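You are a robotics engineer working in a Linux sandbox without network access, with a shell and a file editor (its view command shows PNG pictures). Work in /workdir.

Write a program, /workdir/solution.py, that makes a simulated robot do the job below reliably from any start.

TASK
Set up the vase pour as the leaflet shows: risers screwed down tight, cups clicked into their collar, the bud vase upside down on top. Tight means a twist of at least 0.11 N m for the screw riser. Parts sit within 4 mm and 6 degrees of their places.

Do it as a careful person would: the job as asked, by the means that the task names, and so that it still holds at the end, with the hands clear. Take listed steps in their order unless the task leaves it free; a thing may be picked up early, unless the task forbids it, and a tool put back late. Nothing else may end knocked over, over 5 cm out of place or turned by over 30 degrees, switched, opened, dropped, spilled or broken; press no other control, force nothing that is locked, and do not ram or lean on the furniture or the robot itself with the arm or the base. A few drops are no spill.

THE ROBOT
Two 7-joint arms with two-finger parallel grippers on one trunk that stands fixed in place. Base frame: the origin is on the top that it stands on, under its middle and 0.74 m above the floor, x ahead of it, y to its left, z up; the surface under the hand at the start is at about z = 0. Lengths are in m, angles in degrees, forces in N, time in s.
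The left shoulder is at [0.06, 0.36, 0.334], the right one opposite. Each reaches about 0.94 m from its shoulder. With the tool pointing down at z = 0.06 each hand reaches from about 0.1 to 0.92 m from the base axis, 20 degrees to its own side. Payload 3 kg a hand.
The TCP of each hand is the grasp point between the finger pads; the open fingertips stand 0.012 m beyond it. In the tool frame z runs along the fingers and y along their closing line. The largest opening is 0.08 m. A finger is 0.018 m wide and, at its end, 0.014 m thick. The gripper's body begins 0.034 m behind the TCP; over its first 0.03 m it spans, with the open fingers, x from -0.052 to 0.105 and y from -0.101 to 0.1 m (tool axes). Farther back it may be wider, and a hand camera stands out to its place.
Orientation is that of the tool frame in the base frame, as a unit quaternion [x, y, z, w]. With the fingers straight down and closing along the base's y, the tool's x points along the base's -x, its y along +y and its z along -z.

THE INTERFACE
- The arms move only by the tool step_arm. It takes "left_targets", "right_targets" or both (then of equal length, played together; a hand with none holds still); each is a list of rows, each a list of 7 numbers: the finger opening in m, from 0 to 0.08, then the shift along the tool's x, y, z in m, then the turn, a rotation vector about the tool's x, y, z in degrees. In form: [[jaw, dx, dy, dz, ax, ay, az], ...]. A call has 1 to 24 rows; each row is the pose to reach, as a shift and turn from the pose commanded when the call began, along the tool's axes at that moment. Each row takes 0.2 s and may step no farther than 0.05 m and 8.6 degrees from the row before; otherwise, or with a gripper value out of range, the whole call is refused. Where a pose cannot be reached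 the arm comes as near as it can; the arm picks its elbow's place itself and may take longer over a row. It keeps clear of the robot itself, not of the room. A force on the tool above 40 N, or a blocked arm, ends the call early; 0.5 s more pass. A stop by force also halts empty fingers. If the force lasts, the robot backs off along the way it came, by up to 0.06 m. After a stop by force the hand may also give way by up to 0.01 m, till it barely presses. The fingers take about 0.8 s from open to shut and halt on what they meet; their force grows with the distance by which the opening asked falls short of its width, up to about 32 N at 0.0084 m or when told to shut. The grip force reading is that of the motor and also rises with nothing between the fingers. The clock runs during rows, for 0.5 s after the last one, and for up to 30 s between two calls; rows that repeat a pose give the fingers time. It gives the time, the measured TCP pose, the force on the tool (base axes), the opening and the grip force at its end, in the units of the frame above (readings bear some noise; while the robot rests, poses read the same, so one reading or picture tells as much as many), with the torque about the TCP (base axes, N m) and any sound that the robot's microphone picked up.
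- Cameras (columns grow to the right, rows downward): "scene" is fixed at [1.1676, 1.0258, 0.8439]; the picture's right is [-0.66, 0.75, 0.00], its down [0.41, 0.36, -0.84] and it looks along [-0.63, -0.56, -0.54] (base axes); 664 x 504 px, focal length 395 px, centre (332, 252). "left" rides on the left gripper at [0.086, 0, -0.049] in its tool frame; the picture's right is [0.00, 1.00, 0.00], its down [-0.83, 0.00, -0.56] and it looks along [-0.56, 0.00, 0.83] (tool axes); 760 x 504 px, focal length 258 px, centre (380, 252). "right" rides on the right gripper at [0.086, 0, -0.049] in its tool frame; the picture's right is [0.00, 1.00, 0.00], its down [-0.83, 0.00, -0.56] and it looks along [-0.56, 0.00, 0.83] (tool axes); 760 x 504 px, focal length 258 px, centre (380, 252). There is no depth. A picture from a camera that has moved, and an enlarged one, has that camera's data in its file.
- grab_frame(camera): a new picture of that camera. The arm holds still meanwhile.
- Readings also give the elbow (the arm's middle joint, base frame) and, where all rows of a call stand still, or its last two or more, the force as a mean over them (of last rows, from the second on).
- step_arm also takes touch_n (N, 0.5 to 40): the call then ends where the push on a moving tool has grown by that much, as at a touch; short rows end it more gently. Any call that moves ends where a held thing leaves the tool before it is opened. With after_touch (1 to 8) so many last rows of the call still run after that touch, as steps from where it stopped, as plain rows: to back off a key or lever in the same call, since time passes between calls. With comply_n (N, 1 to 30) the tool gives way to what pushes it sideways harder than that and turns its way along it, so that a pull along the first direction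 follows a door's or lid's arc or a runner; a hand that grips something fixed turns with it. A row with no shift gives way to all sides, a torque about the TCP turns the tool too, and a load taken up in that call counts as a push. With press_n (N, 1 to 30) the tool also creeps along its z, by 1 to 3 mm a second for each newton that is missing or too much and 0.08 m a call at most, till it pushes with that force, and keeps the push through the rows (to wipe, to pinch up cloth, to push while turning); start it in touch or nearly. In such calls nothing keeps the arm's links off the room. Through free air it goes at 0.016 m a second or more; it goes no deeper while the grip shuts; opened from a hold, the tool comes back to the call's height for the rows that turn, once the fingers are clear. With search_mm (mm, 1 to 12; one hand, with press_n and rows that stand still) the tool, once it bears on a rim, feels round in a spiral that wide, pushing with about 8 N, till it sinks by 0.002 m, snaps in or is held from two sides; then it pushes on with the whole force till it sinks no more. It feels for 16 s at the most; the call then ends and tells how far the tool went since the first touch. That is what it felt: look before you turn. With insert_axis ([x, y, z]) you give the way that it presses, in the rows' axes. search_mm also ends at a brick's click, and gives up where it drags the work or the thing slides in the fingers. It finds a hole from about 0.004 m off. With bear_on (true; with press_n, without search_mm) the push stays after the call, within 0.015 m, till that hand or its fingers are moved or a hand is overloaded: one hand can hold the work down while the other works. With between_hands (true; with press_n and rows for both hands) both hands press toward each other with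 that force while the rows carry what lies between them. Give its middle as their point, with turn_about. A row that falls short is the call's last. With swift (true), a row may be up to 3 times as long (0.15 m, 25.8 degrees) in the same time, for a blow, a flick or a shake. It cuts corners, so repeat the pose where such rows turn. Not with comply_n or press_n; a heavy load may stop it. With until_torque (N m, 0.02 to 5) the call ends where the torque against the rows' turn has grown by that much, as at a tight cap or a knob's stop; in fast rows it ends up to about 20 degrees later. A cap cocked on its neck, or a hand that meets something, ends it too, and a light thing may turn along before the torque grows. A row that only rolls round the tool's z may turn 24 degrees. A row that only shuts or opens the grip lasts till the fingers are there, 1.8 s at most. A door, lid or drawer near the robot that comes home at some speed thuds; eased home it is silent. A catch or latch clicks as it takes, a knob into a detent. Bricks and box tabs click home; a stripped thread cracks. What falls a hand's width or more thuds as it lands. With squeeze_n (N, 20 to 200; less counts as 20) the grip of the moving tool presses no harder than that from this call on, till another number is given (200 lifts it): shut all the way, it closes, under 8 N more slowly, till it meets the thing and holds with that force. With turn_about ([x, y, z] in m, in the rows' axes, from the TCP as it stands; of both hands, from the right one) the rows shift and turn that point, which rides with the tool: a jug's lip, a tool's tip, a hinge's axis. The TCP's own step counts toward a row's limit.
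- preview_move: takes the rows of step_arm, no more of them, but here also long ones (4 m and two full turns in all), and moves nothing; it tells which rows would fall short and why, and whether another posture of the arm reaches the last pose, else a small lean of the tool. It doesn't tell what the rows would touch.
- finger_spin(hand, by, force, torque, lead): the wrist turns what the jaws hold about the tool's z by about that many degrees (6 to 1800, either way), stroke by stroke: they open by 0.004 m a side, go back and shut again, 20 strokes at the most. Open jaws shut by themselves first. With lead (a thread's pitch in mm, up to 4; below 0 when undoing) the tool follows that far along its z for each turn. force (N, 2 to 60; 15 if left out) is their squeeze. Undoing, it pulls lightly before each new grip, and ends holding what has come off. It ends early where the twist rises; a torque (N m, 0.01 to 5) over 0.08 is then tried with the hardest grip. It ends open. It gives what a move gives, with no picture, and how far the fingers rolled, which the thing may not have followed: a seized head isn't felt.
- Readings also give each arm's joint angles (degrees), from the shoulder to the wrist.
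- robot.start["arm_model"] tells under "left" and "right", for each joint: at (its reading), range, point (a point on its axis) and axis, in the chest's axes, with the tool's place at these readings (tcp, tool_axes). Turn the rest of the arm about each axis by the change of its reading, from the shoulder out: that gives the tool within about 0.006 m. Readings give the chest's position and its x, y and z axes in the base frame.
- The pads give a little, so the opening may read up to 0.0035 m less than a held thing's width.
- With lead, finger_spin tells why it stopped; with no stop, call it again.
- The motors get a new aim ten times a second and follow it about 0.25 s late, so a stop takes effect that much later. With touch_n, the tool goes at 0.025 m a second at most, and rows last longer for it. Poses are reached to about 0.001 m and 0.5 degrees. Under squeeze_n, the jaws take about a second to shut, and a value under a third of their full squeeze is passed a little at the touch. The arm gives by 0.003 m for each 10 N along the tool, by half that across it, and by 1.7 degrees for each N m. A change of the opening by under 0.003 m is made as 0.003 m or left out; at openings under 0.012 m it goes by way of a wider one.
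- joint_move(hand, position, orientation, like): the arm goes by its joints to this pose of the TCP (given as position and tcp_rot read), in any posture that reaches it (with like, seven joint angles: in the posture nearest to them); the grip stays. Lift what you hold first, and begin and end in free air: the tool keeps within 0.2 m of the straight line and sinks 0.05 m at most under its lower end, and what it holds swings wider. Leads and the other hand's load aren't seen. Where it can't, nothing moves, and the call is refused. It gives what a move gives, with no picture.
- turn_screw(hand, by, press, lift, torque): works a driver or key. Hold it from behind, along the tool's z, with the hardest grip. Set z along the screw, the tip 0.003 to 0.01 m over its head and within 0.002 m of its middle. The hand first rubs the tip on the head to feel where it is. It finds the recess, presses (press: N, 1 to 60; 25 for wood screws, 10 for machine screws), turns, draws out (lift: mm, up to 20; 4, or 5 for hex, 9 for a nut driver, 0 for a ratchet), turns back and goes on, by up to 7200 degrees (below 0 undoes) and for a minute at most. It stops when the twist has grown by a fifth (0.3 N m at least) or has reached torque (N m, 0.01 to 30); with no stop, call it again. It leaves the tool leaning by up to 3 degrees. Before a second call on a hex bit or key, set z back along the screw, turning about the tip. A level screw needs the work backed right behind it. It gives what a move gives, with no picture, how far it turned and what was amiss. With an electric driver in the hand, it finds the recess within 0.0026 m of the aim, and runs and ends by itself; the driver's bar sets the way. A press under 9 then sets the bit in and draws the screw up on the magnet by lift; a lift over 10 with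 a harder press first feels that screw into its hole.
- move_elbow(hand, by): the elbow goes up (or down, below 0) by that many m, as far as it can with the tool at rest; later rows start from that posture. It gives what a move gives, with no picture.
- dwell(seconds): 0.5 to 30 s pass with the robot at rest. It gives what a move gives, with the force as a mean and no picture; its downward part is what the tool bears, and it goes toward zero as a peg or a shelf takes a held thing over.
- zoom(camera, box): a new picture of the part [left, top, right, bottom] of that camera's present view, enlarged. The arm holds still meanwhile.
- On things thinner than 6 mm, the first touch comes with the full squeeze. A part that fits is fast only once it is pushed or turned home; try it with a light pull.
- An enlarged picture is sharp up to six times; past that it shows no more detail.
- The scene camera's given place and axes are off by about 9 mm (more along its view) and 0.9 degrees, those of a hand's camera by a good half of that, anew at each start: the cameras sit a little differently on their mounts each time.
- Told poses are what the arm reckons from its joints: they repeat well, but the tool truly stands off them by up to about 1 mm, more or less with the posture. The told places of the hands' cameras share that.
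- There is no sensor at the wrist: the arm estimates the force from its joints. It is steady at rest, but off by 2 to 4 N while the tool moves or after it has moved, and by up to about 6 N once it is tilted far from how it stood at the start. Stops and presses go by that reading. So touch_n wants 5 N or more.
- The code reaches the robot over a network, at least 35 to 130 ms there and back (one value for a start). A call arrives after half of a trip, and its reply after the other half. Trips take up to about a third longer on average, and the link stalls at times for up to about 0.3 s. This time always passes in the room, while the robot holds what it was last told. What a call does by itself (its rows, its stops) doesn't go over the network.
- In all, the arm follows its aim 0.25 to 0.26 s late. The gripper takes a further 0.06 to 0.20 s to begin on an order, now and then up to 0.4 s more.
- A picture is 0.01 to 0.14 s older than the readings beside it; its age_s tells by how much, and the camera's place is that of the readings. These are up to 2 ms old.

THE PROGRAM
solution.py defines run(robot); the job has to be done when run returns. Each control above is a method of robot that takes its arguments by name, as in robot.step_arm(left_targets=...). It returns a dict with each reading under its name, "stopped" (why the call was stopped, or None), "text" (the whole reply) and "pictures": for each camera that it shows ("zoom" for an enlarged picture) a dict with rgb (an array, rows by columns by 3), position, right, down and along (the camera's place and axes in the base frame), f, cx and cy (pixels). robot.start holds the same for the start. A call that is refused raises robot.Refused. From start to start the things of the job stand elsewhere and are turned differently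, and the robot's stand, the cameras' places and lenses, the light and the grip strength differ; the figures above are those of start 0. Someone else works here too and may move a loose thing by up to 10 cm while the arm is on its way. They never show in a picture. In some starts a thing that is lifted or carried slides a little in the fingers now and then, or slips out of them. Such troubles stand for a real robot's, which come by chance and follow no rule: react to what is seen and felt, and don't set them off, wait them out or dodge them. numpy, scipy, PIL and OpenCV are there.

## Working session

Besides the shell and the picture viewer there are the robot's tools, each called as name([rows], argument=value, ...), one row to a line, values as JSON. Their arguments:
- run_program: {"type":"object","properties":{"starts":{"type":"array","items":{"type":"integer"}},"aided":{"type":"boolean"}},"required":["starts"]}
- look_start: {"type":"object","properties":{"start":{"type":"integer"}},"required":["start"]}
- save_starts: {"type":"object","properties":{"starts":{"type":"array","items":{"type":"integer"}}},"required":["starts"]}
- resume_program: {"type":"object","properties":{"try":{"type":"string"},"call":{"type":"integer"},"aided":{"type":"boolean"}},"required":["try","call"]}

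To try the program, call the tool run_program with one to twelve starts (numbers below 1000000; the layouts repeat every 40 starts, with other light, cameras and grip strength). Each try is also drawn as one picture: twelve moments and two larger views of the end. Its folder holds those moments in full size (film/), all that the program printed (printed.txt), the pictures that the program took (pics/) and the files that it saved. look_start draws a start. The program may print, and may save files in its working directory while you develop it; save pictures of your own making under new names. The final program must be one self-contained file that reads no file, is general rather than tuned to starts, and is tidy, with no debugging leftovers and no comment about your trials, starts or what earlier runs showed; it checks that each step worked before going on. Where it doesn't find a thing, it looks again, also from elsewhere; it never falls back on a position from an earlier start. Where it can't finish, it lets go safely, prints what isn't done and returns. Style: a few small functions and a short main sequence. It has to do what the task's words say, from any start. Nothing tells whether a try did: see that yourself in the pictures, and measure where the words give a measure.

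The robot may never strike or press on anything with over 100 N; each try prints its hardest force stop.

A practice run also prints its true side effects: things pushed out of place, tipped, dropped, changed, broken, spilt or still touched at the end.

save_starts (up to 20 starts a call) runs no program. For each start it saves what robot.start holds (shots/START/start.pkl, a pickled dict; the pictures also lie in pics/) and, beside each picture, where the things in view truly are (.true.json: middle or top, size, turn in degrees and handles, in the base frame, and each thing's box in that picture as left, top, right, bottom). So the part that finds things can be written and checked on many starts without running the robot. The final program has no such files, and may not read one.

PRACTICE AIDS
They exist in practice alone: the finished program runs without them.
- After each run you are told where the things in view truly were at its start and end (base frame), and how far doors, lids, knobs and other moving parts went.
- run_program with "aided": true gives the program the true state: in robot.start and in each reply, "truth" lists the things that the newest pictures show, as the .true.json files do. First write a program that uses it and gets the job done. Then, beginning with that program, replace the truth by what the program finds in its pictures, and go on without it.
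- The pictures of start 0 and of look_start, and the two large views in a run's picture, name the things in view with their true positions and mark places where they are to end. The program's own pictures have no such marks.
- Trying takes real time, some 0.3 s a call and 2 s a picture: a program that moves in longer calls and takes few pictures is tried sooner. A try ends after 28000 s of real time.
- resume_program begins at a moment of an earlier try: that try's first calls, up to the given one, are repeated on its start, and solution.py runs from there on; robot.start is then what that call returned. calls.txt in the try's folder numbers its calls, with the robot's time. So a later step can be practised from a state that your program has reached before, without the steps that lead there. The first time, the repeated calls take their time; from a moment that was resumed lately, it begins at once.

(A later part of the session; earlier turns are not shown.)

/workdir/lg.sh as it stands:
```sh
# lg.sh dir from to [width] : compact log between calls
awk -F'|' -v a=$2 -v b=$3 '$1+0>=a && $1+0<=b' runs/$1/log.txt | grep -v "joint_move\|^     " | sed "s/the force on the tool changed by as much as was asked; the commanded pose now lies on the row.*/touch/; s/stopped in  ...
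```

run_program(starts=[1,2,5,7,9,10,12,14,16,17,18,19], aided=true)

```text
start 1: the program ran to its end; ended at 1445 s after 494 calls; force stops 0; side effects: none; picture: runs/028_start1/film.png
truly, at the start (base frame, m): drip pan middle [0.457, 0.027, 0.014], turned -167.0 degrees; white canvas middle [0.497, 0.344, 0.045], turned 88.0 degrees; pocket level middle [0.532, -0.183, 0.023], turned -169.0 degrees; wide cup middle [0.356, 0.268, 0.047], turned -174.0 degrees; bud vase middle [0.334, 0.379, 0.061], turned 11.0 degrees; screw riser middle [0.592, -0.302, 0.026], turned 114.0 degrees; screw riser middle [0.585, -0.244, 0.032], turned 101.0 degrees; screw riser middle [0.526, -0.332, 0.032], turned 101.0 degrees; screw riser middle [0.418, -0.185, 0.026], turned 2.0 degrees; cup collar middle [0.454, -0.391, 0.021], turned -75.0 degrees; slim cup middle [0.438, -0.266, 0.026], turned 77.0 degrees; parts board middle [0.478, -0.27, 0.005], turned 101.0 degrees; parts board middle [0.447, 0.346, 0.025], turned 88.0 degrees; leaflet middle [0.163, -0.047, 0.133], turned 88.0 degrees; paint-stained t-shirt middle [0.24, -0.535, 0.054], its own corners (two of the hem, then the upper outer ends) [[0.219, -0.629, 0.002], [0.223, -0.592, 0.001], [0.318, -0.634, 0.021], [0.256, -0.63, 0.002]], the middle of its top edge [0.239, -0.486, 0.099], 12% lying open
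truly, at the end (base frame, m): drip pan middle [0.456, 0.023, 0.014], turned -171.0 degrees; white canvas middle [0.457, 0.024, 0.057], turned -171.0 degrees; pocket level middle [0.537, 0.037, 0.079], turned -81.0 degrees; wide cup middle [0.457, 0.025, 0.102], turned -176.0 degrees; bud vase middle [0.457, 0.025, 0.214], turned 169.0 degrees; screw riser middle [0.399, -0.025, 0.035], turned -163.0 degrees; screw riser middle [0.525, -0.005, 0.035], turned 115.0 degrees; cup collar middle [0.457, 0.025, 0.142], turned -60.0 degrees; slim cup middle [0.457, 0.025, 0.201], turned 180.0 degrees; parts board middle [0.447, 0.346, 0.025], turned 88.0 degrees; paint-stained t-shirt middle [0.24, -0.535, 0.054], its own corners (two of the hem, then the upper outer ends) [[0.219, -0.629, 0.002], [0.223, -0.592, 0.001], [0.318, -0.634, 0.021], [0.256, -0.63, 0.002]], the middle of its top edge [0.239, -0.486, 0.099], 12% lying open; parts board middle [0.478, -0.27, 0.005], turned 101.0 degrees

start 2: the program ran to its end; ended at 1495 s after 520 calls; force stops 0; side effects: none; picture: runs/028_start2/film.png
truly, at the start (base frame, m): drip pan middle [0.572, 0.057, 0.014], turned 4.0 degrees; white canvas middle [0.634, 0.35, 0.045], turned 89.0 degrees; pocket level middle [0.626, -0.174, 0.023], turned 77.0 degrees; wide cup middle [0.485, 0.415, 0.047], turned -171.0 degrees; bud vase middle [0.369, 0.304, 0.052], turned -143.0 degrees; screw riser middle [0.694, -0.245, 0.026], turned -149.0 degrees; screw riser middle [0.699, -0.173, 0.026], turned -135.0 degrees; screw riser middle [0.636, -0.279, 0.032], turned 95.0 degrees; screw riser middle [0.524, -0.317, 0.026], turned 95.0 degrees; cup collar middle [0.535, -0.243, 0.022], turned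 6.0 degrees; slim cup middle [0.511, -0.18, 0.067], turned 95.0 degrees; parts board middle [0.584, 0.351, 0.025], turned 89.0 degrees; parts board middle [0.595, -0.213, 0.005], turned 95.0 degrees; paint-stained t-shirt middle [0.34, -0.485, 0.054], its own corners (two of the hem, then the upper outer ends) [[0.319, -0.579, 0.002], [0.323, -0.542, 0.001], [0.418, -0.583, 0.021], [0.356, -0.58, 0.002]], the middle of its top edge [0.339, -0.436, 0.099], 12% lying open; leaflet middle [0.258, 0.022, 0.133], turned 101.0 degrees
truly, at the end (base frame, m): drip pan middle [0.572, 0.05, 0.014], turned -1.0 degrees; white canvas middle [0.572, 0.05, 0.057], turned -180.0 degrees; pocket level middle [0.492, 0.052, 0.079], turned 89.0 degrees; wide cup middle [0.572, 0.05, 0.102], turned 175.0 degrees; bud vase middle [0.572, 0.05, 0.214], turned -67.0 degrees; screw riser middle [0.636, 0.011, 0.035], turned -170.0 degrees; screw riser middle [0.508, 0.012, 0.035], turned 93.0 degrees; cup collar middle [0.572, 0.05, 0.142], turned -8.0 degrees; slim cup middle [0.572, 0.05, 0.201], turned 94.0 degrees; paint-stained t-shirt middle [0.34, -0.485, 0.054], its own corners (two of the hem, then the upper outer ends) [[0.319, -0.579, 0.002], [0.323, -0.542, 0.001], [0.418, -0.583, 0.021], [0.356, -0.58, 0.002]], the middle of its top edge [0.339, -0.436, 0.099], 12% lying open; parts board middle [0.584, 0.351, 0.025], turned 89.0 degrees; parts board middle [0.595, -0.213, 0.005], turned 95.0 degrees

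start 5: the program ran to its end; ended at 1489 s after 498 calls; force stops 0; side effects: none; picture: runs/028_start5/film.png
truly, at the start (base frame, m): drip pan middle [0.547, -0.01, 0.014], turned -15.0 degrees; white canvas middle [0.585, 0.31, 0.045], turned 91.0 degrees; pocket level middle [0.6, -0.205, 0.023], turned -180.0 degrees; wide cup middle [0.329, 0.37, 0.038], turned -90.0 degrees; bud vase middle [0.439, 0.352, 0.061], turned 91.0 degrees; screw riser middle [0.689, -0.372, 0.023], turned -97.0 degrees; screw riser middle [0.671, -0.275, 0.026], turned 86.0 degrees; screw riser middle [0.633, -0.328, 0.026], turned -87.0 degrees; screw riser middle [0.593, -0.481, 0.017], turned 72.0 degrees; cup collar middle [0.49, -0.343, 0.022], turned -53.0 degrees; slim cup middle [0.499, -0.237, 0.026], turned -24.0 degrees; parts board middle [0.53, -0.28, 0.005], turned 90.0 degrees; parts board middle [0.535, 0.309, 0.025], turned 91.0 degrees; paint-stained t-shirt middle [0.29, -0.535, 0.054], its own corners (two of the hem, then the upper outer ends) [[0.269, -0.629, 0.002], [0.273, -0.592, 0.001], [0.368, -0.633, 0.021], [0.306, -0.63, 0.002]], the middle of its top edge [0.289, -0.486, 0.099], 12% lying open; leaflet middle [0.207, -0.09, 0.133], turned 85.0 degrees
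truly, at the end (base frame, m): drip pan middle [0.545, -0.018, 0.014], turned -18.0 degrees; white canvas middle [0.545, -0.018, 0.057], turned 163.0 degrees; pocket level middle [0.47, 0.006, 0.079], turned -108.0 degrees; wide cup middle [0.545, -0.018, 0.102], turned -90.0 degrees; bud vase middle [0.545, -0.019, 0.214], turned 74.0 degrees; screw riser middle [0.495, 0.038, 0.035], turned -104.0 degrees; screw riser middle [0.594, -0.074, 0.035], turned 43.0 degrees; screw riser middle [0.617, -0.001, 0.035], turned -114.0 degrees; screw riser middle [0.472, -0.036, 0.035], turned -78.0 degrees; cup collar middle [0.545, -0.018, 0.142], turned -68.0 degrees; slim cup middle [0.545, -0.018, 0.201], turned 46.0 degrees; paint-stained t-shirt middle [0.29, -0.535, 0.054], its own corners (two of the hem, then the upper outer ends) [[0.269, -0.629, 0.002], [0.273, -0.592, 0.001], [0.368, -0.633, 0.021], [0.306, -0.63, 0.002]], the middle of its top edge [0.289, -0.486, 0.099], 12% lying open; parts board middle [0.535, 0.309, 0.025], turned 91.0 degrees; parts board middle [0.53, -0.28, 0.005], turned 90.0 degrees

start 7: the program ran to its end; ended at 1950 s after 781 calls; force stops 0; side effects: none; picture: runs/028_start7/film.png
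truly, at the start (base frame, m): drip pan middle [0.592, 0.062, 0.014], turned -24.0 degrees; white canvas middle [0.633, 0.35, 0.045], turned 91.0 degrees; pocket level middle [0.679, -0.212, 0.023], turned -50.0 degrees; wide cup middle [0.382, 0.379, 0.038], turned -105.0 degrees; bud vase middle [0.493, 0.301, 0.061], turned 6.0 degrees; screw riser middle [0.734, -0.357, 0.017], turned 77.0 degrees; screw riser middle [0.54, -0.134, 0.026], turned -163.0 degrees; screw riser middle [0.612, -0.284, 0.026], turned -150.0 degrees; screw riser middle [0.693, -0.29, 0.026], turned -170.0 degrees; cup collar middle [0.502, -0.295, 0.022], turned -33.0 degrees; slim cup middle [0.559, -0.221, 0.026], turned -122.0 degrees; parts board middle [0.556, -0.23, 0.005], turned 86.0 degrees; paint-stained t-shirt middle [0.34, -0.485, 0.054], its own corners (two of the hem, then the upper outer ends) [[0.319, -0.579, 0.002], [0.323, -0.542, 0.001], [0.418, -0.583, 0.021], [0.356, -0.58, 0.002]], the middle of its top edge [0.339, -0.436, 0.099], 12% lying open; parts board middle [0.583, 0.35, 0.025], turned 91.0 degrees; leaflet middle [0.278, 0.089, 0.133], turned 90.0 degrees
truly, at the end (base frame, m): drip pan middle [0.588, 0.06, 0.014], turned -26.0 degrees; white canvas middle [0.589, 0.061, 0.057], turned 154.0 degrees; pocket level middle [0.517, 0.095, 0.079], turned -116.0 degrees; wide cup middle [0.588, 0.061, 0.102], turned -105.0 degrees; bud vase middle [0.59, 0.06, 0.214], turned 160.0 degrees; screw riser middle [0.514, 0.053, 0.035], turned -120.0 degrees; screw riser middle [0.547, 0.123, 0.035], turned -166.0 degrees; screw riser middle [0.663, 0.067, 0.035], turned 16.0 degrees; screw riser middle [0.629, -0.002, 0.035], turned -30.0 degrees; cup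 collar middle [0.588, 0.061, 0.142], turned -33.0 degrees; slim cup middle [0.588, 0.061, 0.201], turned -151.0 degrees; paint-stained t-shirt middle [0.34, -0.485, 0.054], its own corners (two of the hem, then the upper outer ends) [[0.319, -0.579, 0.002], [0.323, -0.542, 0.001], [0.418, -0.583, 0.021], [0.356, -0.58, 0.002]], the middle of its top edge [0.339, -0.436, 0.099], 12% lying open; parts board middle [0.583, 0.35, 0.025], turned 91.0 degrees; parts board middle [0.556, -0.23, 0.005], turned 86.0 degrees
Setback: the riser is no longer in the fingers
Setback: no room to carry the canvas
Setback: the level is no longer in the fingers
Setback: the level is no longer in the fingers
Setback: no room to handle the level
Setback: the level does not stand in its place

start 9: the program ran to its end; ended at 1682 s after 582 calls; force stops 0; side effects: none; picture: runs/028_start9/film.png
truly, at the start (base frame, m): drip pan middle [0.596, 0.05, 0.014], turned -5.0 degrees; white canvas middle [0.635, 0.353, 0.045], turned 92.0 degrees; pocket level middle [0.698, -0.162, 0.023], turned 14.0 degrees; wide cup middle [0.464, 0.488, 0.042], turned -1.0 degrees; bud vase middle [0.478, 0.24, 0.061], turned -143.0 degrees; screw riser middle [0.679, -0.296, 0.032], turned 93.0 degrees; screw riser middle [0.64, -0.243, 0.026], turned -51.0 degrees; screw riser middle [0.621, -0.314, 0.026], turned -91.0 degrees; screw riser middle [0.622, -0.104, 0.022], turned 165.0 degrees; cup collar middle [0.51, -0.349, 0.021], turned 14.0 degrees; slim cup middle [0.516, -0.225, 0.026], turned 28.0 degrees; parts board middle [0.565, -0.232, 0.005], turned 93.0 degrees; leaflet middle [0.256, 0.11, 0.133], turned 88.0 degrees; parts board middle [0.585, 0.351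, 0.025], turned 92.0 degrees; paint-stained t-shirt middle [0.34, -0.485, 0.054], its own corners (two of the hem, then the upper outer ends) [[0.319, -0.579, 0.002], [0.323, -0.542, 0.001], [0.418, -0.583, 0.021], [0.356, -0.58, 0.002]], the middle of its top edge [0.339, -0.436, 0.099], 12% lying open
truly, at the end (base frame, m): drip pan middle [0.594, 0.051, 0.014], turned -9.0 degrees; white canvas middle [0.593, 0.052, 0.057], turned 171.0 degrees; pocket level middle [0.515, 0.064, 0.079], turned 81.0 degrees; wide cup middle [0.593, 0.051, 0.102], turned -14.0 degrees; bud vase middle [0.593, 0.051, 0.214], turned 20.0 degrees; screw riser middle [0.651, 0.003, 0.035], turned 103.0 degrees; screw riser middle [0.537, 0.099, 0.035], turned 96.0 degrees; screw riser middle [0.663, 0.079, 0.035], turned 14.0 degrees; screw riser middle [0.525, 0.022, 0.035], turned -108.0 degrees; cup collar middle [0.593, 0.051, 0.142], turned 35.0 degrees; slim cup middle [0.593, 0.051, 0.201], turned 165.0 degrees; paint-stained t-shirt middle [0.34, -0.485, 0.054], its own corners (two of the hem, then the upper outer ends) [[0.319, -0.579, 0.002], [0.323, -0.542, 0.001], [0.418, -0.583, 0.021], [0.356, -0.58, 0.002]], the middle of its top edge [0.339, -0.436, 0.099], 12% lying open; parts board middle [0.585, 0.351, 0.025], turned 92.0 degrees; parts board middle [0.565, -0.232, 0.005], turned 93.0 degrees
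Setback: no room to handle the riser
Setback: no room to carry the canvas

start 10: the program ran to its end; ended at 1675 s after 619 calls; force stops 0; side effects: none; picture: runs/028_start10/film.png
truly, at the start (base frame, m): drip pan middle [0.501, 0.023, 0.014], turned -14.0 degrees; white canvas middle [0.582, 0.31, 0.045], turned 90.0 degrees; pocket level middle [0.608, -0.214, 0.023], turned 179.0 degrees; wide cup middle [0.427, 0.226, 0.047], turned -101.0 degrees; bud vase middle [0.389, 0.351, 0.061], turned -120.0 degrees; screw riser middle [0.674, -0.343, 0.026], turned -66.0 degrees; screw riser middle [0.594, -0.289, 0.026], turned -148.0 degrees; screw riser middle [0.567, -0.375, 0.026], turned -88.0 degrees; screw riser middle [0.659, -0.398, 0.026], turned 106.0 degrees; cup collar middle [0.484, -0.342, 0.022], turned 55.0 degrees; slim cup middle [0.463, -0.175, 0.026], turned 37.0 degrees; parts board middle [0.532, 0.31, 0.025], turned 90.0 degrees; parts board middle [0.537, -0.288, 0.005], turned 89.0 degrees; paint-stained t-shirt middle [0.29, -0.535, 0.054], its own corners (two of the hem, then the upper outer ends) [[0.269, -0.629, 0.002], [0.273, -0.592, 0.001], [0.368, -0.633, 0.021], [0.306, -0.63, 0.002]], the middle of its top edge [0.289, -0.486, 0.099], 12% lying open; leaflet middle [0.186, 0.032, 0.133], turned 97.0 degrees
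truly, at the end (base frame, m): drip pan middle [0.498, 0.019, 0.014], turned -16.0 degrees; white canvas middle [0.5, 0.018, 0.057], turned 164.0 degrees; pocket level middle [0.422, 0.04, 0.079], turned -105.0 degrees; wide cup middle [0.499, 0.018, 0.102], turned -120.0 degrees; bud vase middle [0.5, 0.019, 0.214], turned -57.0 degrees; screw riser middle [0.426, -0.001, 0.035], turned -4.0 degrees; screw riser middle [0.55, -0.036, 0.035], turned 27.0 degrees; cup collar middle [0.499, 0.018, 0.142], turned 66.0 degrees; slim cup middle [0.499, 0.018, 0.201], turned 173.0 degrees; paint-stained t-shirt middle [0.29, -0.535, 0.054], its own corners (two of the hem, then the upper outer ends) [[0.269, -0.629, 0.002], [0.273, -0.592, 0.001], [0.368, -0.633, 0.021], [0.306, -0.63, 0.002]], the middle of its top edge [0.289, -0.486, 0.099], 12% lying open; parts board middle [0.532, 0.31, 0.025], turned 90.0 degrees; parts board middle [0.537, -0.288, 0.005], turned 89.0 degrees
Setback: the riser is no longer in the fingers
Setback: the wide cup has slid in the fingers

start 12: the program ran to its end; ended at 1942 s after 799 calls; force stops 0; side effects: none; picture: runs/028_start12/film.png
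truly, at the start (base frame, m): drip pan middle [0.555, 0.02, 0.014], turned 87.0 degrees; white canvas middle [0.591, 0.313, 0.045], turned 93.0 degrees; pocket level middle [0.682, -0.185, 0.023], turned -145.0 degrees; wide cup middle [0.442, 0.268, 0.047], turned -171.0 degrees; bud vase middle [0.325, 0.299, 0.052], turned 157.0 degrees; screw riser middle [0.623, -0.333, 0.026], turned -62.0 degrees; screw riser middle [0.6, -0.251, 0.026], turned -74.0 degrees; screw riser middle [0.527, -0.212, 0.026], turned 128.0 degrees; screw riser middle [0.583, -0.174, 0.026], turned -39.0 degrees; cup collar middle [0.509, -0.379, 0.022], turned 178.0 degrees; slim cup middle [0.463, -0.244, 0.067], turned 93.0 degrees; parts board middle [0.545, -0.28, 0.005], turned 93.0 degrees; parts board middle [0.541, 0.311, 0.025], turned 93.0 degrees; paint-stained t-shirt middle [0.29, -0.535, 0.054], its own corners (two of the hem, then the upper outer ends) [[0.269, -0.629, 0.002], [0.273, -0.592, 0.001], [0.368, -0.634, 0.021], [0.306, -0.63, 0.002]], the middle of its top edge [0.289, -0.486, 0.099], 12% lying open
truly, at the end (base frame, m): drip pan middle [0.55, 0.017, 0.014], turned 85.0 degrees; white canvas middle [0.551, 0.019, 0.057], turned 85.0 degrees; pocket level middle [0.544, -0.061, 0.079], turned 175.0 degrees; wide cup middle [0.55, 0.019, 0.102], turned 45.0 degrees; bud vase middle [0.552, 0.018, 0.214], turned -22.0 degrees; screw riser middle [0.583, -0.05, 0.035], turned 13.0 degrees; screw riser middle [0.506, -0.043, 0.035], turned 44.0 degrees; screw riser middle [0.517, 0.084, 0.035], turned 143.0 degrees; screw riser middle [0.594, 0.078, 0.035], turned 20.0 degrees; cup collar middle [0.55, 0.019, 0.142], turned 149.0 degrees; slim cup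 middle [0.55, 0.019, 0.201], turned 92.0 degrees; paint-stained t-shirt middle [0.29, -0.535, 0.054], its own corners (two of the hem, then the upper outer ends) [[0.269, -0.629, 0.002], [0.273, -0.592, 0.001], [0.368, -0.634, 0.021], [0.306, -0.63, 0.002]], the middle of its top edge [0.289, -0.486, 0.099], 12% lying open; parts board middle [0.541, 0.311, 0.025], turned 93.0 degrees; parts board middle [0.545, -0.28, 0.005], turned 93.0 degrees
Setback: the riser is no longer in the fingers
Setback: no room to carry the canvas
Setback: the left hand was held up
Setback: the wide cup is no longer in the fingers
Setback: the collar is no longer in the fingers
Setback: the vase has slid in the fingers
Setback: step_arm was refused: row 1 steps farther than a row can; nothing moved
Setback: the vase has slid in the fingers

start 14: the program ran to its end; ended at 1483 s after 509 calls; force stops 0; side effects: none; picture: runs/028_start14/film.png
truly, at the start (base frame, m): drip pan middle [0.591, -0.036, 0.014], turned 0.0 degrees; white canvas middle [0.638, 0.252, 0.045], turned 91.0 degrees; pocket level middle [0.698, -0.222, 0.023], turned 157.0 degrees; wide cup middle [0.448, 0.195, 0.047], turned -146.0 degrees; bud vase middle [0.479, 0.356, 0.061], turned -46.0 degrees; screw riser middle [0.625, -0.367, 0.026], turned 176.0 degrees; screw riser middle [0.631, -0.298, 0.026], turned 120.0 degrees; screw riser middle [0.629, -0.437, 0.026], turned 125.0 degrees; screw riser middle [0.534, -0.312, 0.026], turned -111.0 degrees; cup collar middle [0.491, -0.413, 0.022], turned -17.0 degrees; slim cup middle [0.497, -0.221, 0.026], turned 165.0 degrees; parts board middle [0.58, -0.33, 0.005], turned 90.0 degrees; leaflet middle [0.26, -0.137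, 0.133], turned 103.0 degrees; parts board middle [0.588, 0.251, 0.025], turned 91.0 degrees; paint-stained t-shirt middle [0.34, -0.585, 0.054], its own corners (two of the hem, then the upper outer ends) [[0.319, -0.679, 0.002], [0.323, -0.642, 0.001], [0.418, -0.683, 0.021], [0.356, -0.68, 0.002]], the middle of its top edge [0.339, -0.536, 0.099], 12% lying open
truly, at the end (base frame, m): drip pan middle [0.587, -0.043, 0.014], turned -3.0 degrees; white canvas middle [0.587, -0.042, 0.057], turned 178.0 degrees; pocket level middle [0.508, -0.038, 0.079], turned -93.0 degrees; wide cup middle [0.586, -0.042, 0.102], turned -145.0 degrees; bud vase middle [0.587, -0.043, 0.214], turned -149.0 degrees; screw riser middle [0.653, -0.008, 0.035], turned 150.0 degrees; screw riser middle [0.649, -0.084, 0.035], turned 149.0 degrees; screw riser middle [0.525, -0.001, 0.035], turned 178.0 degrees; screw riser middle [0.521, -0.078, 0.035], turned -107.0 degrees; cup collar middle [0.586, -0.042, 0.142], turned -1.0 degrees; slim cup middle [0.586, -0.042, 0.201], turned -164.0 degrees; paint-stained t-shirt middle [0.34, -0.585, 0.054], its own corners (two of the hem, then the upper outer ends) [[0.319, -0.679, 0.002], [0.323, -0.642, 0.001], [0.418, -0.683, 0.021], [0.356, -0.68, 0.002]], the middle of its top edge [0.339, -0.536, 0.099], 12% lying open; parts board middle [0.58, -0.33, 0.005], turned 90.0 degrees; parts board middle [0.588, 0.251, 0.025], turned 91.0 degrees; leaflet middle [0.26, -0.137, 0.133], turned 103.0 degrees

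start 16: the program ran to its end; ended at 1590 s after 598 calls; force stops 0; side effects: none; picture: runs/028_start16/film.png
truly, at the start (base frame, m): drip pan middle [0.579, -0.055, 0.014], turned -9.0 degrees; white canvas middle [0.651, 0.228, 0.045], turned 94.0 degrees; pocket level middle [0.672, -0.277, 0.023], turned 15.0 degrees; wide cup middle [0.482, 0.195, 0.047], turned 166.0 degrees; bud vase middle [0.46, 0.404, 0.027], turned 179.0 degrees; screw riser middle [0.657, -0.336, 0.026], turned -88.0 degrees; screw riser middle [0.557, -0.319, 0.026], turned -114.0 degrees; screw riser middle [0.762, -0.374, 0.017], turned -179.0 degrees; screw riser middle [0.526, -0.226, 0.026], turned 60.0 degrees; cup collar middle [0.508, -0.448, 0.02], turned 16.0 degrees; slim cup middle [0.5, -0.29, 0.067], turned 90.0 degrees; parts board middle [0.58, -0.33, 0.005], turned 90.0 degrees; parts board middle [0.601, 0.225, 0.025], turned 94.0 degrees; paint-stained t-shirt middle [0.34, -0.585, 0.054], its own corners (two of the hem, then the upper outer ends) [[0.319, -0.679, 0.002], [0.323, -0.642, 0.001], [0.418, -0.683, 0.021], [0.356, -0.68, 0.002]], the middle of its top edge [0.339, -0.536, 0.099], 12% lying open; leaflet middle [0.249, 0.043, 0.133], turned 91.0 degrees
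truly, at the end (base frame, m): drip pan middle [0.577, -0.058, 0.014], turned -11.0 degrees; white canvas middle [0.579, -0.057, 0.057], turned 170.0 degrees; pocket level middle [0.501, -0.042, 0.079], turned 79.0 degrees; wide cup middle [0.579, -0.057, 0.102], turned 166.0 degrees; bud vase middle [0.578, -0.057, 0.214], turned 165.0 degrees; screw riser middle [0.633, -0.107, 0.035], turned -27.0 degrees; screw riser middle [0.647, -0.032, 0.035], turned 61.0 degrees; screw riser middle [0.507, -0.084, 0.035], turned -32.0 degrees; screw riser middle [0.521, -0.008, 0.035], turned -104.0 degrees; cup collar middle [0.579, -0.057, 0.142], turned 79.0 degrees; slim cup middle [0.579, -0.057, 0.201], turned 89.0 degrees; paint-stained t-shirt middle [0.34, -0.585, 0.054], its own corners (two of the hem, then the upper outer ends) [[0.319, -0.679, 0.002], [0.323, -0.642, 0.001], [0.418, -0.683, 0.021], [0.356, -0.68, 0.002]], the middle of its top edge [0.339, -0.536, 0.099], 12% lying open; parts board middle [0.58, -0.33, 0.005], turned 90.0 degrees; parts board middle [0.601, 0.225, 0.025], turned 94.0 degrees
Setback: no room to handle the riser
Setback: no room to handle the riser

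start 17: the program ran to its end; ended at 1704 s after 635 calls; force stops 0; side effects: none; picture: runs/028_start17/film.png
truly, at the start (base frame, m): drip pan middle [0.508, 0.023, 0.014], turned 94.0 degrees; white canvas middle [0.586, 0.304, 0.045], turned 89.0 degrees; pocket level middle [0.632, -0.185, 0.023], turned -161.0 degrees; wide cup middle [0.44, 0.251, 0.047], turned 89.0 degrees; bud vase middle [0.322, 0.279, 0.052], turned 119.0 degrees; screw riser middle [0.504, -0.31, 0.026], turned 2.0 degrees; screw riser middle [0.649, -0.274, 0.026], turned 99.0 degrees; screw riser middle [0.517, -0.184, 0.026], turned 113.0 degrees; screw riser middle [0.521, -0.246, 0.026], turned 69.0 degrees; cup collar middle [0.524, -0.394, 0.022], turned -122.0 degrees; slim cup middle [0.587, -0.265, 0.026], turned 143.0 degrees; parts board middle [0.54, -0.279, 0.005], turned 103.0 degrees; parts board middle [0.536, 0.305, 0.025], turned 89.0 degrees; paint-stained t-shirt middle [0.29, -0.535, 0.054], its own corners (two of the hem, then the upper outer ends) [[0.269, -0.629, 0.002], [0.273, -0.592, 0.001], [0.368, -0.633, 0.021], [0.306, -0.63, 0.002]], the middle of its top edge [0.289, -0.486, 0.099], 12% lying open; leaflet middle [0.229, -0.027, 0.133], turned 93.0 degrees
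truly, at the end (base frame, m): drip pan middle [0.505, 0.017, 0.014], turned 91.0 degrees; white canvas middle [0.506, 0.018, 0.057], turned 92.0 degrees; pocket level middle [0.508, -0.062, 0.079], turned -179.0 degrees; wide cup middle [0.506, 0.018, 0.102], turned 104.0 degrees; bud vase middle [0.506, 0.017, 0.214], turned 16.0 degrees; screw riser middle [0.545, -0.046, 0.035], turned 44.0 degrees; screw riser middle [0.468, -0.048, 0.035], turned 33.0 degrees; cup collar middle [0.506, 0.018, 0.142], turned -107.0 degrees; slim cup middle [0.506, 0.018, 0.201], turned -171.0 degrees; paint-stained t-shirt middle [0.29, -0.535, 0.054], its own corners (two of the hem, then the upper outer ends) [[0.269, -0.629, 0.002], [0.273, -0.592, 0.001], [0.368, -0.633, 0.021], [0.306, -0.63, 0.002]], the middle of its top edge [0.289, -0.486, 0.099], 12% lying open; parts board middle [0.536, 0.305, 0.025], turned 89.0 degrees; parts board middle [0.54, -0.279, 0.005], turned 103.0 degrees
Setback: the right hand was held up
Setback: the riser is no longer in the fingers
Setback: no room to carry the canvas

start 18: the program ran to its end; ended at 1625 s after 570 calls; force stops 0; side effects: none; picture: runs/028_start18/film.png
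truly, at the start (base frame, m): drip pan middle [0.556, 0.063, 0.014], turned -80.0 degrees; white canvas middle [0.641, 0.345, 0.045], turned 87.0 degrees; pocket level middle [0.69, -0.282, 0.023], turned -21.0 degrees; wide cup middle [0.493, 0.298, 0.047], turned 87.0 degrees; bud vase middle [0.453, 0.392, 0.061], turned 113.0 degrees; screw riser middle [0.548, -0.338, 0.026], turned -104.0 degrees; screw riser middle [0.532, -0.133, 0.026], turned -30.0 degrees; screw riser middle [0.554, -0.279, 0.026], turned -78.0 degrees; screw riser middle [0.646, -0.353, 0.023], turned 175.0 degrees; cup collar middle [0.663, -0.19, 0.022], turned -94.0 degrees; slim cup middle [0.522, -0.215, 0.026], turned -100.0 degrees; parts board middle [0.591, 0.348, 0.025], turned 87.0 degrees; parts board middle [0.555, -0.231, 0.005], turned 91.0 degrees; paint-stained t-shirt middle [0.34, -0.485, 0.054], its own corners (two of the hem, then the upper outer ends) [[0.319, -0.579, 0.002], [0.323, -0.542, 0.001], [0.418, -0.584, 0.021], [0.356, -0.58, 0.002]], the middle of its top edge [0.339, -0.436, 0.099], 12% lying open
truly, at the end (base frame, m): drip pan middle [0.554, 0.062, 0.014], turned -83.0 degrees; white canvas middle [0.554, 0.062, 0.057], turned 97.0 degrees; pocket level middle [0.546, 0.141, 0.079], turned 7.0 degrees; wide cup middle [0.556, 0.062, 0.102], turned 102.0 degrees; bud vase middle [0.554, 0.061, 0.214], turned 67.0 degrees; screw riser middle [0.524, -0.006, 0.035], turned -135.0 degrees; screw riser middle [0.6, 0.003, 0.035], turned -27.0 degrees; cup collar middle [0.556, 0.062, 0.142], turned -93.0 degrees; slim cup middle [0.556, 0.062, 0.201], turned -150.0 degrees; paint-stained t-shirt middle [0.34, -0.485, 0.054], its own corners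 (two of the hem, then the upper outer ends) [[0.319, -0.579, 0.002], [0.323, -0.542, 0.001], [0.418, -0.584, 0.021], [0.356, -0.58, 0.002]], the middle of its top edge [0.339, -0.436, 0.099], 12% lying open; parts board middle [0.591, 0.348, 0.025], turned 87.0 degrees; parts board middle [0.555, -0.231, 0.005], turned 91.0 degrees
Setback: no room to handle the riser
Setback: no room to carry the canvas

start 19: the program ran to its end; ended at 1592 s after 586 calls; force stops 0; side effects: none; picture: runs/028_start19/film.png
truly, at the start (base frame, m): drip pan middle [0.496, -0.016, 0.014], turned 93.0 degrees; white canvas middle [0.53, 0.25, 0.045], turned 90.0 degrees; pocket level middle [0.626, -0.257, 0.023], turned 174.0 degrees; wide cup middle [0.341, 0.188, 0.047], turned -161.0 degrees; bud vase middle [0.256, 0.325, 0.052], turned 59.0 degrees; screw riser middle [0.581, -0.354, 0.026], turned -132.0 degrees; screw riser middle [0.416, -0.351, 0.026], turned -169.0 degrees; screw riser middle [0.345, -0.166, 0.017], turned 138.0 degrees; screw riser middle [0.521, -0.296, 0.026], turned -53.0 degrees; cup collar middle [0.437, -0.439, 0.022], turned -28.0 degrees; slim cup middle [0.614, -0.419, 0.026], turned -111.0 degrees; parts board middle [0.49, -0.331, 0.005], turned 90.0 degrees; parts board middle [0.48, 0.25, 0.025], turned 90.0 degrees; paint-stained t-shirt middle [0.24, -0.585, 0.054], its own corners (two of the hem, then the upper outer ends) [[0.219, -0.679, 0.002], [0.223, -0.642, 0.001], [0.318, -0.683, 0.021], [0.256, -0.68, 0.002]], the middle of its top edge [0.239, -0.536, 0.099], 12% lying open
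truly, at the end (base frame, m): drip pan middle [0.494, -0.019, 0.014], turned 89.0 degrees; white canvas middle [0.494, -0.018, 0.057], turned 88.0 degrees; pocket level middle [0.493, -0.098, 0.079], turned 179.0 degrees; wide cup middle [0.493, -0.019, 0.102], turned -161.0 degrees; bud vase middle [0.494, -0.018, 0.214], turned 46.0 degrees; screw riser middle [0.457, 0.046, 0.035], turned -163.0 degrees; screw riser middle [0.534, 0.045, 0.035], turned 121.0 degrees; screw riser middle [0.532, -0.083, 0.035], turned -44.0 degrees; screw riser middle [0.455, -0.082, 0.035], turned -179.0 degrees; cup collar middle [0.493, -0.019, 0.142], turned -12.0 degrees; slim cup middle [0.493, -0.019, 0.201], turned -150.0 degrees; paint-stained t-shirt middle [0.24, -0.585, 0.054], its own corners (two of the hem, then the upper outer ends) [[0.219, -0.679, 0.002], [0.223, -0.642, 0.001], [0.318, -0.683, 0.021], [0.256, -0.68, 0.002]], the middle of its top edge [0.239, -0.536, 0.099], 12% lying open; parts board middle [0.49, -0.331, 0.005], turned 90.0 degrees; parts board middle [0.48, 0.25, 0.025], turned 90.0 degrees
Setback: the riser has moved
```

```bash
cd /workdir; n=$(grep -n "refused step_arm" runs/028_start12/log.txt | head -1 | cut -d: -f2 | cut -d'|' -f1); bash lg.sh 028_start12 $((n-22)) $((n+50)) 200; grep -h finger_spin runs/028_start{1,2}/log.txt | cut -c1-420
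```

```text
686|1753 s  l [568.3 -99.8 272.7] w79.9 F[0.0, -0.9, 3.4]  
688|1754 s  l [568.5 -99.8 330.1] w79.9 F[0.0, -0.6, 1.9]  
690|1757 s  l [625.0 113.3 272.4] w79.9 F[-0.7, -0.7, 2.3]  
691|1757 refit collar [550.4 19.4 144.2] tilt 0.0 yaw 6.1 | err [0.4 0.4 2.2] tilt 0 yaw 149.0 sup 0.68 moved [0.1 0.5 -0.4]
693|1761 s  l [391.6 204.5 182.7] w79.9 F[0.6, -0.4, 2.3]  
696|1763 refit vase [328.7 306.5 53.6] tilt 180.0 yaw -140.7 | err [0.7 0.5 1.6] tilt 0 yaw 165.0 sup 0.72 moved [0.1 0.3 -1.1]
696|1763 plan left vase tool tilt 82 cam z 0.99 pitch 97 at [329.4 309.3 60.4]
697|1766 s  l [359.4 422.1 182.5] w73.6 F[1.2, -1.5, 2.7]  
699|1769 s  l [344.5 366.5 67.9] w73.6 F[1.1, -0.5, 1.5]  
701|1772 s {'touch_n': 8} l [329.4 309.6 60.3] w73.6 F[-0.4, 0.0, 0.7]  
702|1774 s {'squeeze_n': 20} l [329.4 309.8 60.3] w52.2 F[-0.2, 0.1, 1.1]  
704|1775 s  l [329.6 309.5 90.7] w52.2 F[-0.2, -1.1, -0.7]  
705|1775 hold vase d 0.0 [0.0 0.0 0.0] rot 0 TRUE slide [-0.5 -0.7 -0.5] off [-0.2 -0.3 0.6] tilt 0
706|1783 s  l [330.8 309.4 329.9] w50.3 F[-0.1, 0.9, -1.2]  
707|1789 s  l [443.7 163.4 330.2] w50.3 F[-0.2, -0.9, -0.5] ['left hand out of reach, approached as far as the arm can: row 19 (row 19: joint 7 at its end (1 is at the shoulder); short by 0.008 m and 
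707|1789   refused step_arm row 1 steps farther than a row can; nothing moved 
707|1789 PRINT Setback: step_arm was refused: row 1 steps farther than a row can; nothing moved
707|1789 === STEP 10 vase cpu 144
710|1798 hold vase d 3.2 [3.0 0.0 1.0] rot 0 TRUE slide [4.6 0.4 0.0] off [1.4 0.1 -0.4] tilt 92
710|1798 PRINT Setback: the vase has slid in the fingers
710|1798 === STEP 10 vase cpu 146
711|1801 s  l [457.1 503.8 82.0] w50.3 F[-1.3, -0.1, -0.9]  
712|1803 s  l [455.3 500.0 51.7] w50.3 F[1.5, -0.2, 0.0]  
713|1804 s  l [455.9 500.5 52.6] w50.3 F[1.7, -0.3, -0.2]  
714|1804 hold vase d 0.0 [0.0 0.0 0.0] rot 0 TRUE slide [-0.7 0.4 0.5] off [0.7 0.5 0.2] tilt 92
715|1807 s  l [455.2 500.0 53.1] w50.3 F[1.7, -1.1, -1.1]  
716|1809 s {'touch_n': 5} l [455.6 499.6 35.2] w50.3 F[0.1, -1.1, 0.4] ["STOP 11: touch
717|1810 s {'touch_n': 5} l [455.6 499.6 34.3] w50.7 F[-0.1, -0.9, 0.8] ["STOP 3: touch
717|1810 lowered, above goal 1.7
718|1812 s  l [455.6 499.6 34.3] w71.8 F[-0.1, -0.2, 2.3]  
719|1814 s  l [463.4 499.9 93.7] w71.8 F[1.6, -0.2, 2.1]  
730|1830 s  l [419.9 459.6 340.0] w79.5 F[0.7, 0.0, 2.1]  
738|1839 pan pan [550.1 17.8 10.0] tilt 0.0 yaw 85.2 | err [0.1 0.8 -0.0] tilt 0 yaw 85.0
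738|1839 refit vase [453.9 494.9 30.5] tilt 92.1 yaw 179.5 | err [0.9 -0.1 2.5] tilt 88 yaw -90.0 sup 0.69 moved [3.9 -4.8 0.5]
738|1839 refit canvas [550.1 20.2 54.4] tilt 0.0 yaw 85.3 | err [-0.9 1.2 -2.6] tilt 0 yaw 85.0 sup 0.70 moved [-0.7 0.4 -0.8]
738|1839 refit level [543.5 -59.5 77.8] tilt 0.0 yaw -4.6 | err [-0.5 1.5 -1.2] tilt 0 yaw 175.0 sup 0.81 moved [1.2 2.4 0.0]
738|1839 refit wide cup [549.6 21.4 100.5] tilt 0.0 yaw 1.2 | err [-0.4 2.4 -1.5] tilt 0 yaw 46.0 sup 0.54 moved [0.2 3.2 -1.2]
738|1839 refit collar [549.6 20.4 141.4] tilt 0.0 yaw 1.8 | err [-0.4 1.4 -0.6] tilt 0 yaw 149.0 sup 0.71 moved [-0.2 1.0 -2.7]
738|1839 refit slim cup [550.8 19.5 208.8] tilt 5.7 yaw -95.9 | err [0.8 0.5 7.8] tilt 0 yaw 92.0 sup 0.72 moved [1.1 0.5 7.7]
738|1839 survey 
740|1844 s  l [526.3 -98.0 272.5] w79.5 F[1.1, -3.7, 1.7]  
742|1845 s  l [526.0 -97.6 329.6] w79.5 F[1.3, -0.7, 2.8]  
744|1848 s  l [651.7 81.5 272.1] w79.5 F[1.5, -0.5, 2.2]  
745|1848 refit collar [550.3 19.2 144.9] tilt 0.0 yaw -4.8 | err [0.3 0.2 2.9] tilt 0 yaw 149.0 sup 0.68 moved [0.5 -0.2 0.7]
749|1853 refit vase [453.8 495.4 29.0] tilt 92.1 yaw 180.0 | err [0.8 0.4 1.0] tilt 88 yaw -90.0 sup 0.82 moved [-0.2 0.5 -1.5]
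749|1853 plan left vase tool tilt 10 cam z 0.17 pitch 82 at [432.1 495.4 23.9]
750|1858 s  l [463.3 614.5 158.0] w70.7 F[0.2, 0.2, 1.5]  
753|1865 s  l [422.6 495.0 83.1] w70.7 F[2.2, -0.5, 1.3]  
755|1868 s {'touch_n': 8} l [432.0 496.2 23.7] w70.7 F[0.7, 0.0, 1.5]  
756|1870 s {'squeeze_n': 20} l [431.9 496.0 23.7] w51.1 F[0.5, 0.0, 2.1]  
76|210    finger_spin {'by': 1200, 'torque': 0.25, 'lead': 1.25} r [512.0 77.4 41.0] w54.1 F[-0.3, -1.5, -1.0] ['fingers rolled: 1140.0', 'strokes: 7'] 
77|274    finger_spin {'by': 1200, 'torque': 0.25, 'lead': 1.25} r [511.4 77.3 38.5] w53.8 F[1.3, -2.3, -0.8] ['fingers rolled: 900.0', 'strokes: 6'] 
78|300    finger_spin {'by': 1200, 'torque': 0.25, 'lead': 1.25} r [510.6 77.3 38.4] w52.8 F[0.1, -1.9, -0.4] ['fingers rolled: 135.0', 'strokes: 3', 'stopped: the twist at the wrist rose to the torque asked for'] 
117|423    finger_spin {'by': 1200, 'torque': 0.25, 'lead': 1.25} r [527.0 1.2 40.8] w52.2 F[0.7, -1.3, -0.1] ['fingers rolled: 1040.0', 'strokes: 7'] 
118|487    finger_spin {'by': 1200, 'torque': 0.25, 'lead': 1.25} r [527.1 0.1 37.7] w52.2 F[-0.2, -2.0, -0.5] ['fingers rolled: 900.0', 'strokes: 6'] 
119|523    finger_spin {'by': 1200, 'torque': 0.25, 'lead': 1.25} r [526.8 -0.2 37.6] w52.8 F[0.1, -1.4, -1.2] ['fingers rolled: 209.0', 'strokes: 4', 'stopped: the twist at the wrist rose to the torque asked for'] 
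157|647    finger_spin {'by': 1200, 'torque': 0.25, 'lead': 1.25} r [387.8 51.9 41.9] w53.8 F[0.3, -1.5, 0.1] ['fingers rolled: 1050.0', 'strokes: 7'] 
158|711    finger_spin {'by': 1200, 'torque': 0.25, 'lead': 1.25} r [387.2 51.0 40.6] w53.2 F[0.4, -0.8, -0.3] ['fingers rolled: 900.0', 'strokes: 6'] 
159|755    finger_spin {'by': 1200, 'torque': 0.25, 'lead': 1.25} r [389.1 51.1 40.6] w52.2 F[0.6, -2.0, -0.9] ['fingers rolled: 199.0', 'strokes: 5', 'stopped: the twist at the wrist rose to the torque asked for'] 
204|892    finger_spin {'by': 1200, 'torque': 0.25, 'lead': 1.25} r [399.5 -24.9 44.3] w53.2 F[0.5, -0.8, -0.3] ['fingers rolled: 1090.0', 'strokes: 7'] 
205|955    finger_spin {'by': 1200, 'torque': 0.25, 'lead': 1.25} r [399.7 -26.2 41.9] w52.2 F[0.5, -1.9, 1.0] ['fingers rolled: 900.0', 'strokes: 6'] 
206|981    finger_spin {'by': 1200, 'torque': 0.25, 'lead': 1.25} r [399.3 -25.7 40.7] w52.8 F[-0.2, -1.2, -0.3] ['fingers rolled: 135.0', 'strokes: 3', 'stopped: the twist at the wrist rose to the torque asked for'] 
73|198    finger_spin {'by': 1200, 'torque': 0.25, 'lead': 1.25} r [510.3 13.5 40.0] w54.8 F[-0.7, -2.2, 0.4] ['fingers rolled: 1040.0', 'strokes: 7'] 
74|264    finger_spin {'by': 1200, 'torque': 0.25, 'lead': 1.25} r [510.7 13.7 36.4] w54.7 F[-1.6, -1.2, 0.4] ['fingers rolled: 900.0', 'strokes: 6'] 
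75|309    finger_spin {'by': 1200, 'torque': 0.25, 'lead': 1.25} r [509.3 13.1 34.8] w54.6 F[-0.7, -1.3, 1.1] ['fingers rolled: 209.0', 'strokes: 5', 'stopped: the twist at the wrist rose to the torque asked for'] 
118|443    finger_spin {'by': 1200, 'torque': 0.25, 'lead': 1.25} r [507.8 89.2 39.1] w54.7 F[-1.5, -0.6, 0.9] ['fingers rolled: 1070.0', 'strokes: 7'] 
119|509    finger_spin {'by': 1200, 'torque': 0.25, 'lead': 1.25} r [507.8 89.9 36.2] w54.2 F[0.4, -1.3, 1.5] ['fingers rolled: 900.0', 'strokes: 6'] 
120|546    finger_spin {'by': 1200, 'torque': 0.25, 'lead': 1.25} r [507.6 89.8 35.2] w54.0 F[0.4, -2.9, 0.5] ['fingers rolled: 184.0', 'strokes: 4', 'stopped: the twist at the wrist rose to the torque asked for'] 
163|670    finger_spin {'by': 1200, 'torque': 0.25, 'lead': 1.25} r [636.6 13.9 42.7] w55.0 F[0.2, -0.4, 0.1] ['fingers rolled: 940.0', 'strokes: 6'] 
164|736    finger_spin {'by': 1200, 'torque': 0.25, 'lead': 1.25} r [635.8 13.0 39.0] w54.8 F[-0.1, -0.4, 0.7] ['fingers rolled: 900.0', 'strokes: 6'] 
165|775    finger_spin {'by': 1200, 'torque': 0.25, 'lead': 1.25} r [636.3 12.3 37.2] w55.0 F[0.3, -2.2, 0.2] ['fingers rolled: 312.0', 'strokes: 4', 'stopped: the twist at the wrist rose to the torque asked for'] 
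232|946    finger_spin {'by': 1200, 'torque': 0.25, 'lead': 1.25} r [637.2 89.4 40.4] w55.0 F[-0.1, -0.4, 1.5] ['fingers rolled: 1020.0', 'strokes: 7'] 
233|1013    finger_spin {'by': 1200, 'torque': 0.25, 'lead': 1.25} r [636.8 88.8 37.3] w55.0 F[-1.0, -1.6, 0.3] ['fingers rolled: 900.0', 'strokes: 6'] 
234|1051    finger_spin {'by': 1200, 'torque': 0.25, 'lead': 1.25} r [636.6 88.8 36.1] w55.4 F[-1.2, -1.9, 0.1] ['fingers rolled: 242.0', 'strokes: 4', 'stopped: the twist at the wrist rose to the torque asked for'] 
```

```bash
cd /workdir; for d in runs/028_*; do echo $d $(grep -c "snap" $d/log.txt) $(grep "top at" $d/log.txt | awk '{print $4}' | tr '\n' ' ') $(tail -1 $d/log.txt); done; grep -h "heard" runs/028_*/log.txt | grep -o "heard: [^']*" | sort | uniq -c;  grep -h "out of reach\|blocked\|leant" runs/028_*/log.txt | cut -c1-260
```

```text
runs/028_start1 2 48.1 48.2 48.3 48.4 156.3 259.2 493|1444 END cpu 94
runs/028_start10 2 49.0 48.9 49.0 49.0 156.7 260.0 619|1675 END cpu 113
runs/028_start12 2 48.7 48.8 48.8 48.7 156.8 259.9 797|1942 END cpu 160
runs/028_start14 2 48.7 48.5 48.5 48.6 156.5 259.6 509|1483 END cpu 94
runs/028_start16 2 48.7 48.8 48.7 48.5 156.5 259.4 598|1590 END cpu 118
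runs/028_start17 2 48.4 48.5 48.2 48.3 156.5 259.3 634|1704 END cpu 134
runs/028_start18 2 48.5 48.7 48.9 48.5 156.3 259.5 570|1625 END cpu 129
runs/028_start19 2 48.6 48.9 49.0 48.9 156.8 259.7 584|1592 END cpu 108
runs/028_start2 2 48.1 48.3 48.3 48.3 156.1 259.2 520|1495 END cpu 94
runs/028_start5 2 49.4 49.4 49.5 49.5 157.3 260.4 498|1489 END cpu 98
runs/028_start7 2 48.9 48.6 48.8 48.7 156.6 259.6 781|1950 END cpu 177
runs/028_start9 2 48.7 48.9 48.7 48.7 156.6 259.6 582|1682 END cpu 125
     24 heard: snap
      1 heard: thud
707|1789    step_arm  l [443.7 163.4 330.2] w50.3 F[-0.2, -0.9, -0.5] ['left hand out of reach, approached as far as the arm can: row 19 (row 19: joint 7 at its end (1 is at the shoulder); short by 0.008 m and 4.0 degrees)'] 
```

```bash
cd /workdir; grep -n "PRINT\|STEP\|plan \|refit level\|lowered" runs/028_start7/log.txt | awk -F'[:|]' '$2>330 && $2<640' | cut -d: -f2- | cut -c1-150
```

```text
347|1255 === STEP 6 level cpu 95
355|1264 refit level [679.4 -212.4 24.2] tilt 0.0 yaw 130.4 | err [0.4 -0.4 1.2] tilt 0 yaw -50.0 sup 0.93 moved [-0.4 0.6 -1.0]
355|1264 plan right level tool tilt 0 cam z -0.00 pitch 0 at [679.4 -212.4 28.0]
364|1278 PRINT Setback: the level is no longer in the fingers
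364|1278 === STEP 6 level cpu 98
387|1310 refit level [718.6 -192.3 16.1] tilt 96.1 yaw 118.5 | err [0.6 -0.3 1.1] tilt 98 yaw -61.0 sup 0.86 moved [-1.5 0.1 0.6]
387|1310 plan right level tool tilt 25 cam z -0.42 pitch 90 at [717.2 -187.3 24.8]
397|1330 PRINT Setback: the level is no longer in the fingers
397|1330 === STEP 6 level cpu 105
424|1365 refit level [750.3 -160.2 13.1] tilt 90.0 yaw 135.5 | err [0.3 0.8 1.1] tilt 85 yaw -44.0 sup 0.68 moved [0.5 1.0 -3.0]
424|1365 plan right level tool tilt 23 cam z -0.38 pitch 90 at [747.1 -157.0 27.9]
439|1391 lowered, above goal 3.0
451|1406 refit level [675.4 -165.6 60.4] tilt 90.0 yaw 97.4 | err [0.4 0.4 1.4] tilt 90 yaw -140.0 sup 0.78 moved [0.3 9.1 -0.1]
451|1406 PRINT Setback: no room to handle the level
451|1406 === STEP 6 level cpu 121
455|1416 refit level [675.7 -166.0 60.4] tilt 90.0 yaw -42.4 | err [0.7 -0.0 1.4] tilt 90 yaw -140.0 sup 0.91 moved [0.3 -0.4 2.9]
455|1416 plan right level tool tilt 38 cam z 0.61 pitch 90 at [675.8 -173.3 67.0]
470|1447 lowered, above goal -0.3
482|1462 refit level [675.6 -295.2 60.2] tilt 90.0 yaw 105.3 | err [0.6 -0.2 1.2] tilt 90 yaw 127.0 sup 0.92 moved [0.1 -0.2 3.0]
482|1462 plan right level tool tilt 37 cam z -0.61 pitch 53 at [683.6 -300.0 55.9]
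499|1496 lowered, above goal 0.8
509|1508 refit level [514.4 95.5 83.5] tilt 0.0 yaw -115.8 | err [-1.6 2.5 4.5] tilt 180 yaw 64.0 sup 0.71 moved [-2.9 -0.2 4.1]
509|1508 PRINT Setback: the level does not stand in its place
509|1508 === STEP 6 level cpu 137
518|1521 refit level [517.4 92.2 79.5] tilt 175.5 yaw -115.4 | err [1.4 -0.8 0.5] tilt 180 yaw 64.0 sup 0.91 moved [3.0 -3.3 -3.9]
528|1536 refit level [515.6 93.3 80.4] tilt 180.0 yaw -115.7 | err [-0.4 0.3 1.4] tilt 180 yaw 64.0 sup 0.84 moved [-1.8 1.1 0.8]
528|1536 plan right level tool tilt 0 cam z 0.00 pitch 180 at [529.5 122.1 78.2]
544|1571 lowered, above goal 0.7
557|1587 refit level [600.7 -145.1 60.0] tilt 90.0 yaw -30.3 | err [0.7 0.9 1.0] tilt 90 yaw 75.0 sup 0.86 moved [0.8 -0.7 1.8]
557|1587 plan right level tool tilt 52 cam z 0.79 pitch 38 at [593.9 -134.1 59.3]
572|1612 lowered, above goal 1.8
581|1624 refit level [516.0 95.1 81.0] tilt 0.0 yaw 64.3 | err [-1.0 0.1 2.0] tilt 0 yaw -116.0 sup 0.83 moved [-1.4 -1.5 0.6]
581|1624 === STEP 7 wide cup cpu 147
593|1641 plan left wide cup tool tilt 10 cam z 0.17 pitch 10 at [383.6 378.4 61.0]
609|1671 lowered, above goal 0.0
624|1692 lowered, above goal -0.0
630|1699 === STEP 8 collar cpu 153
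```

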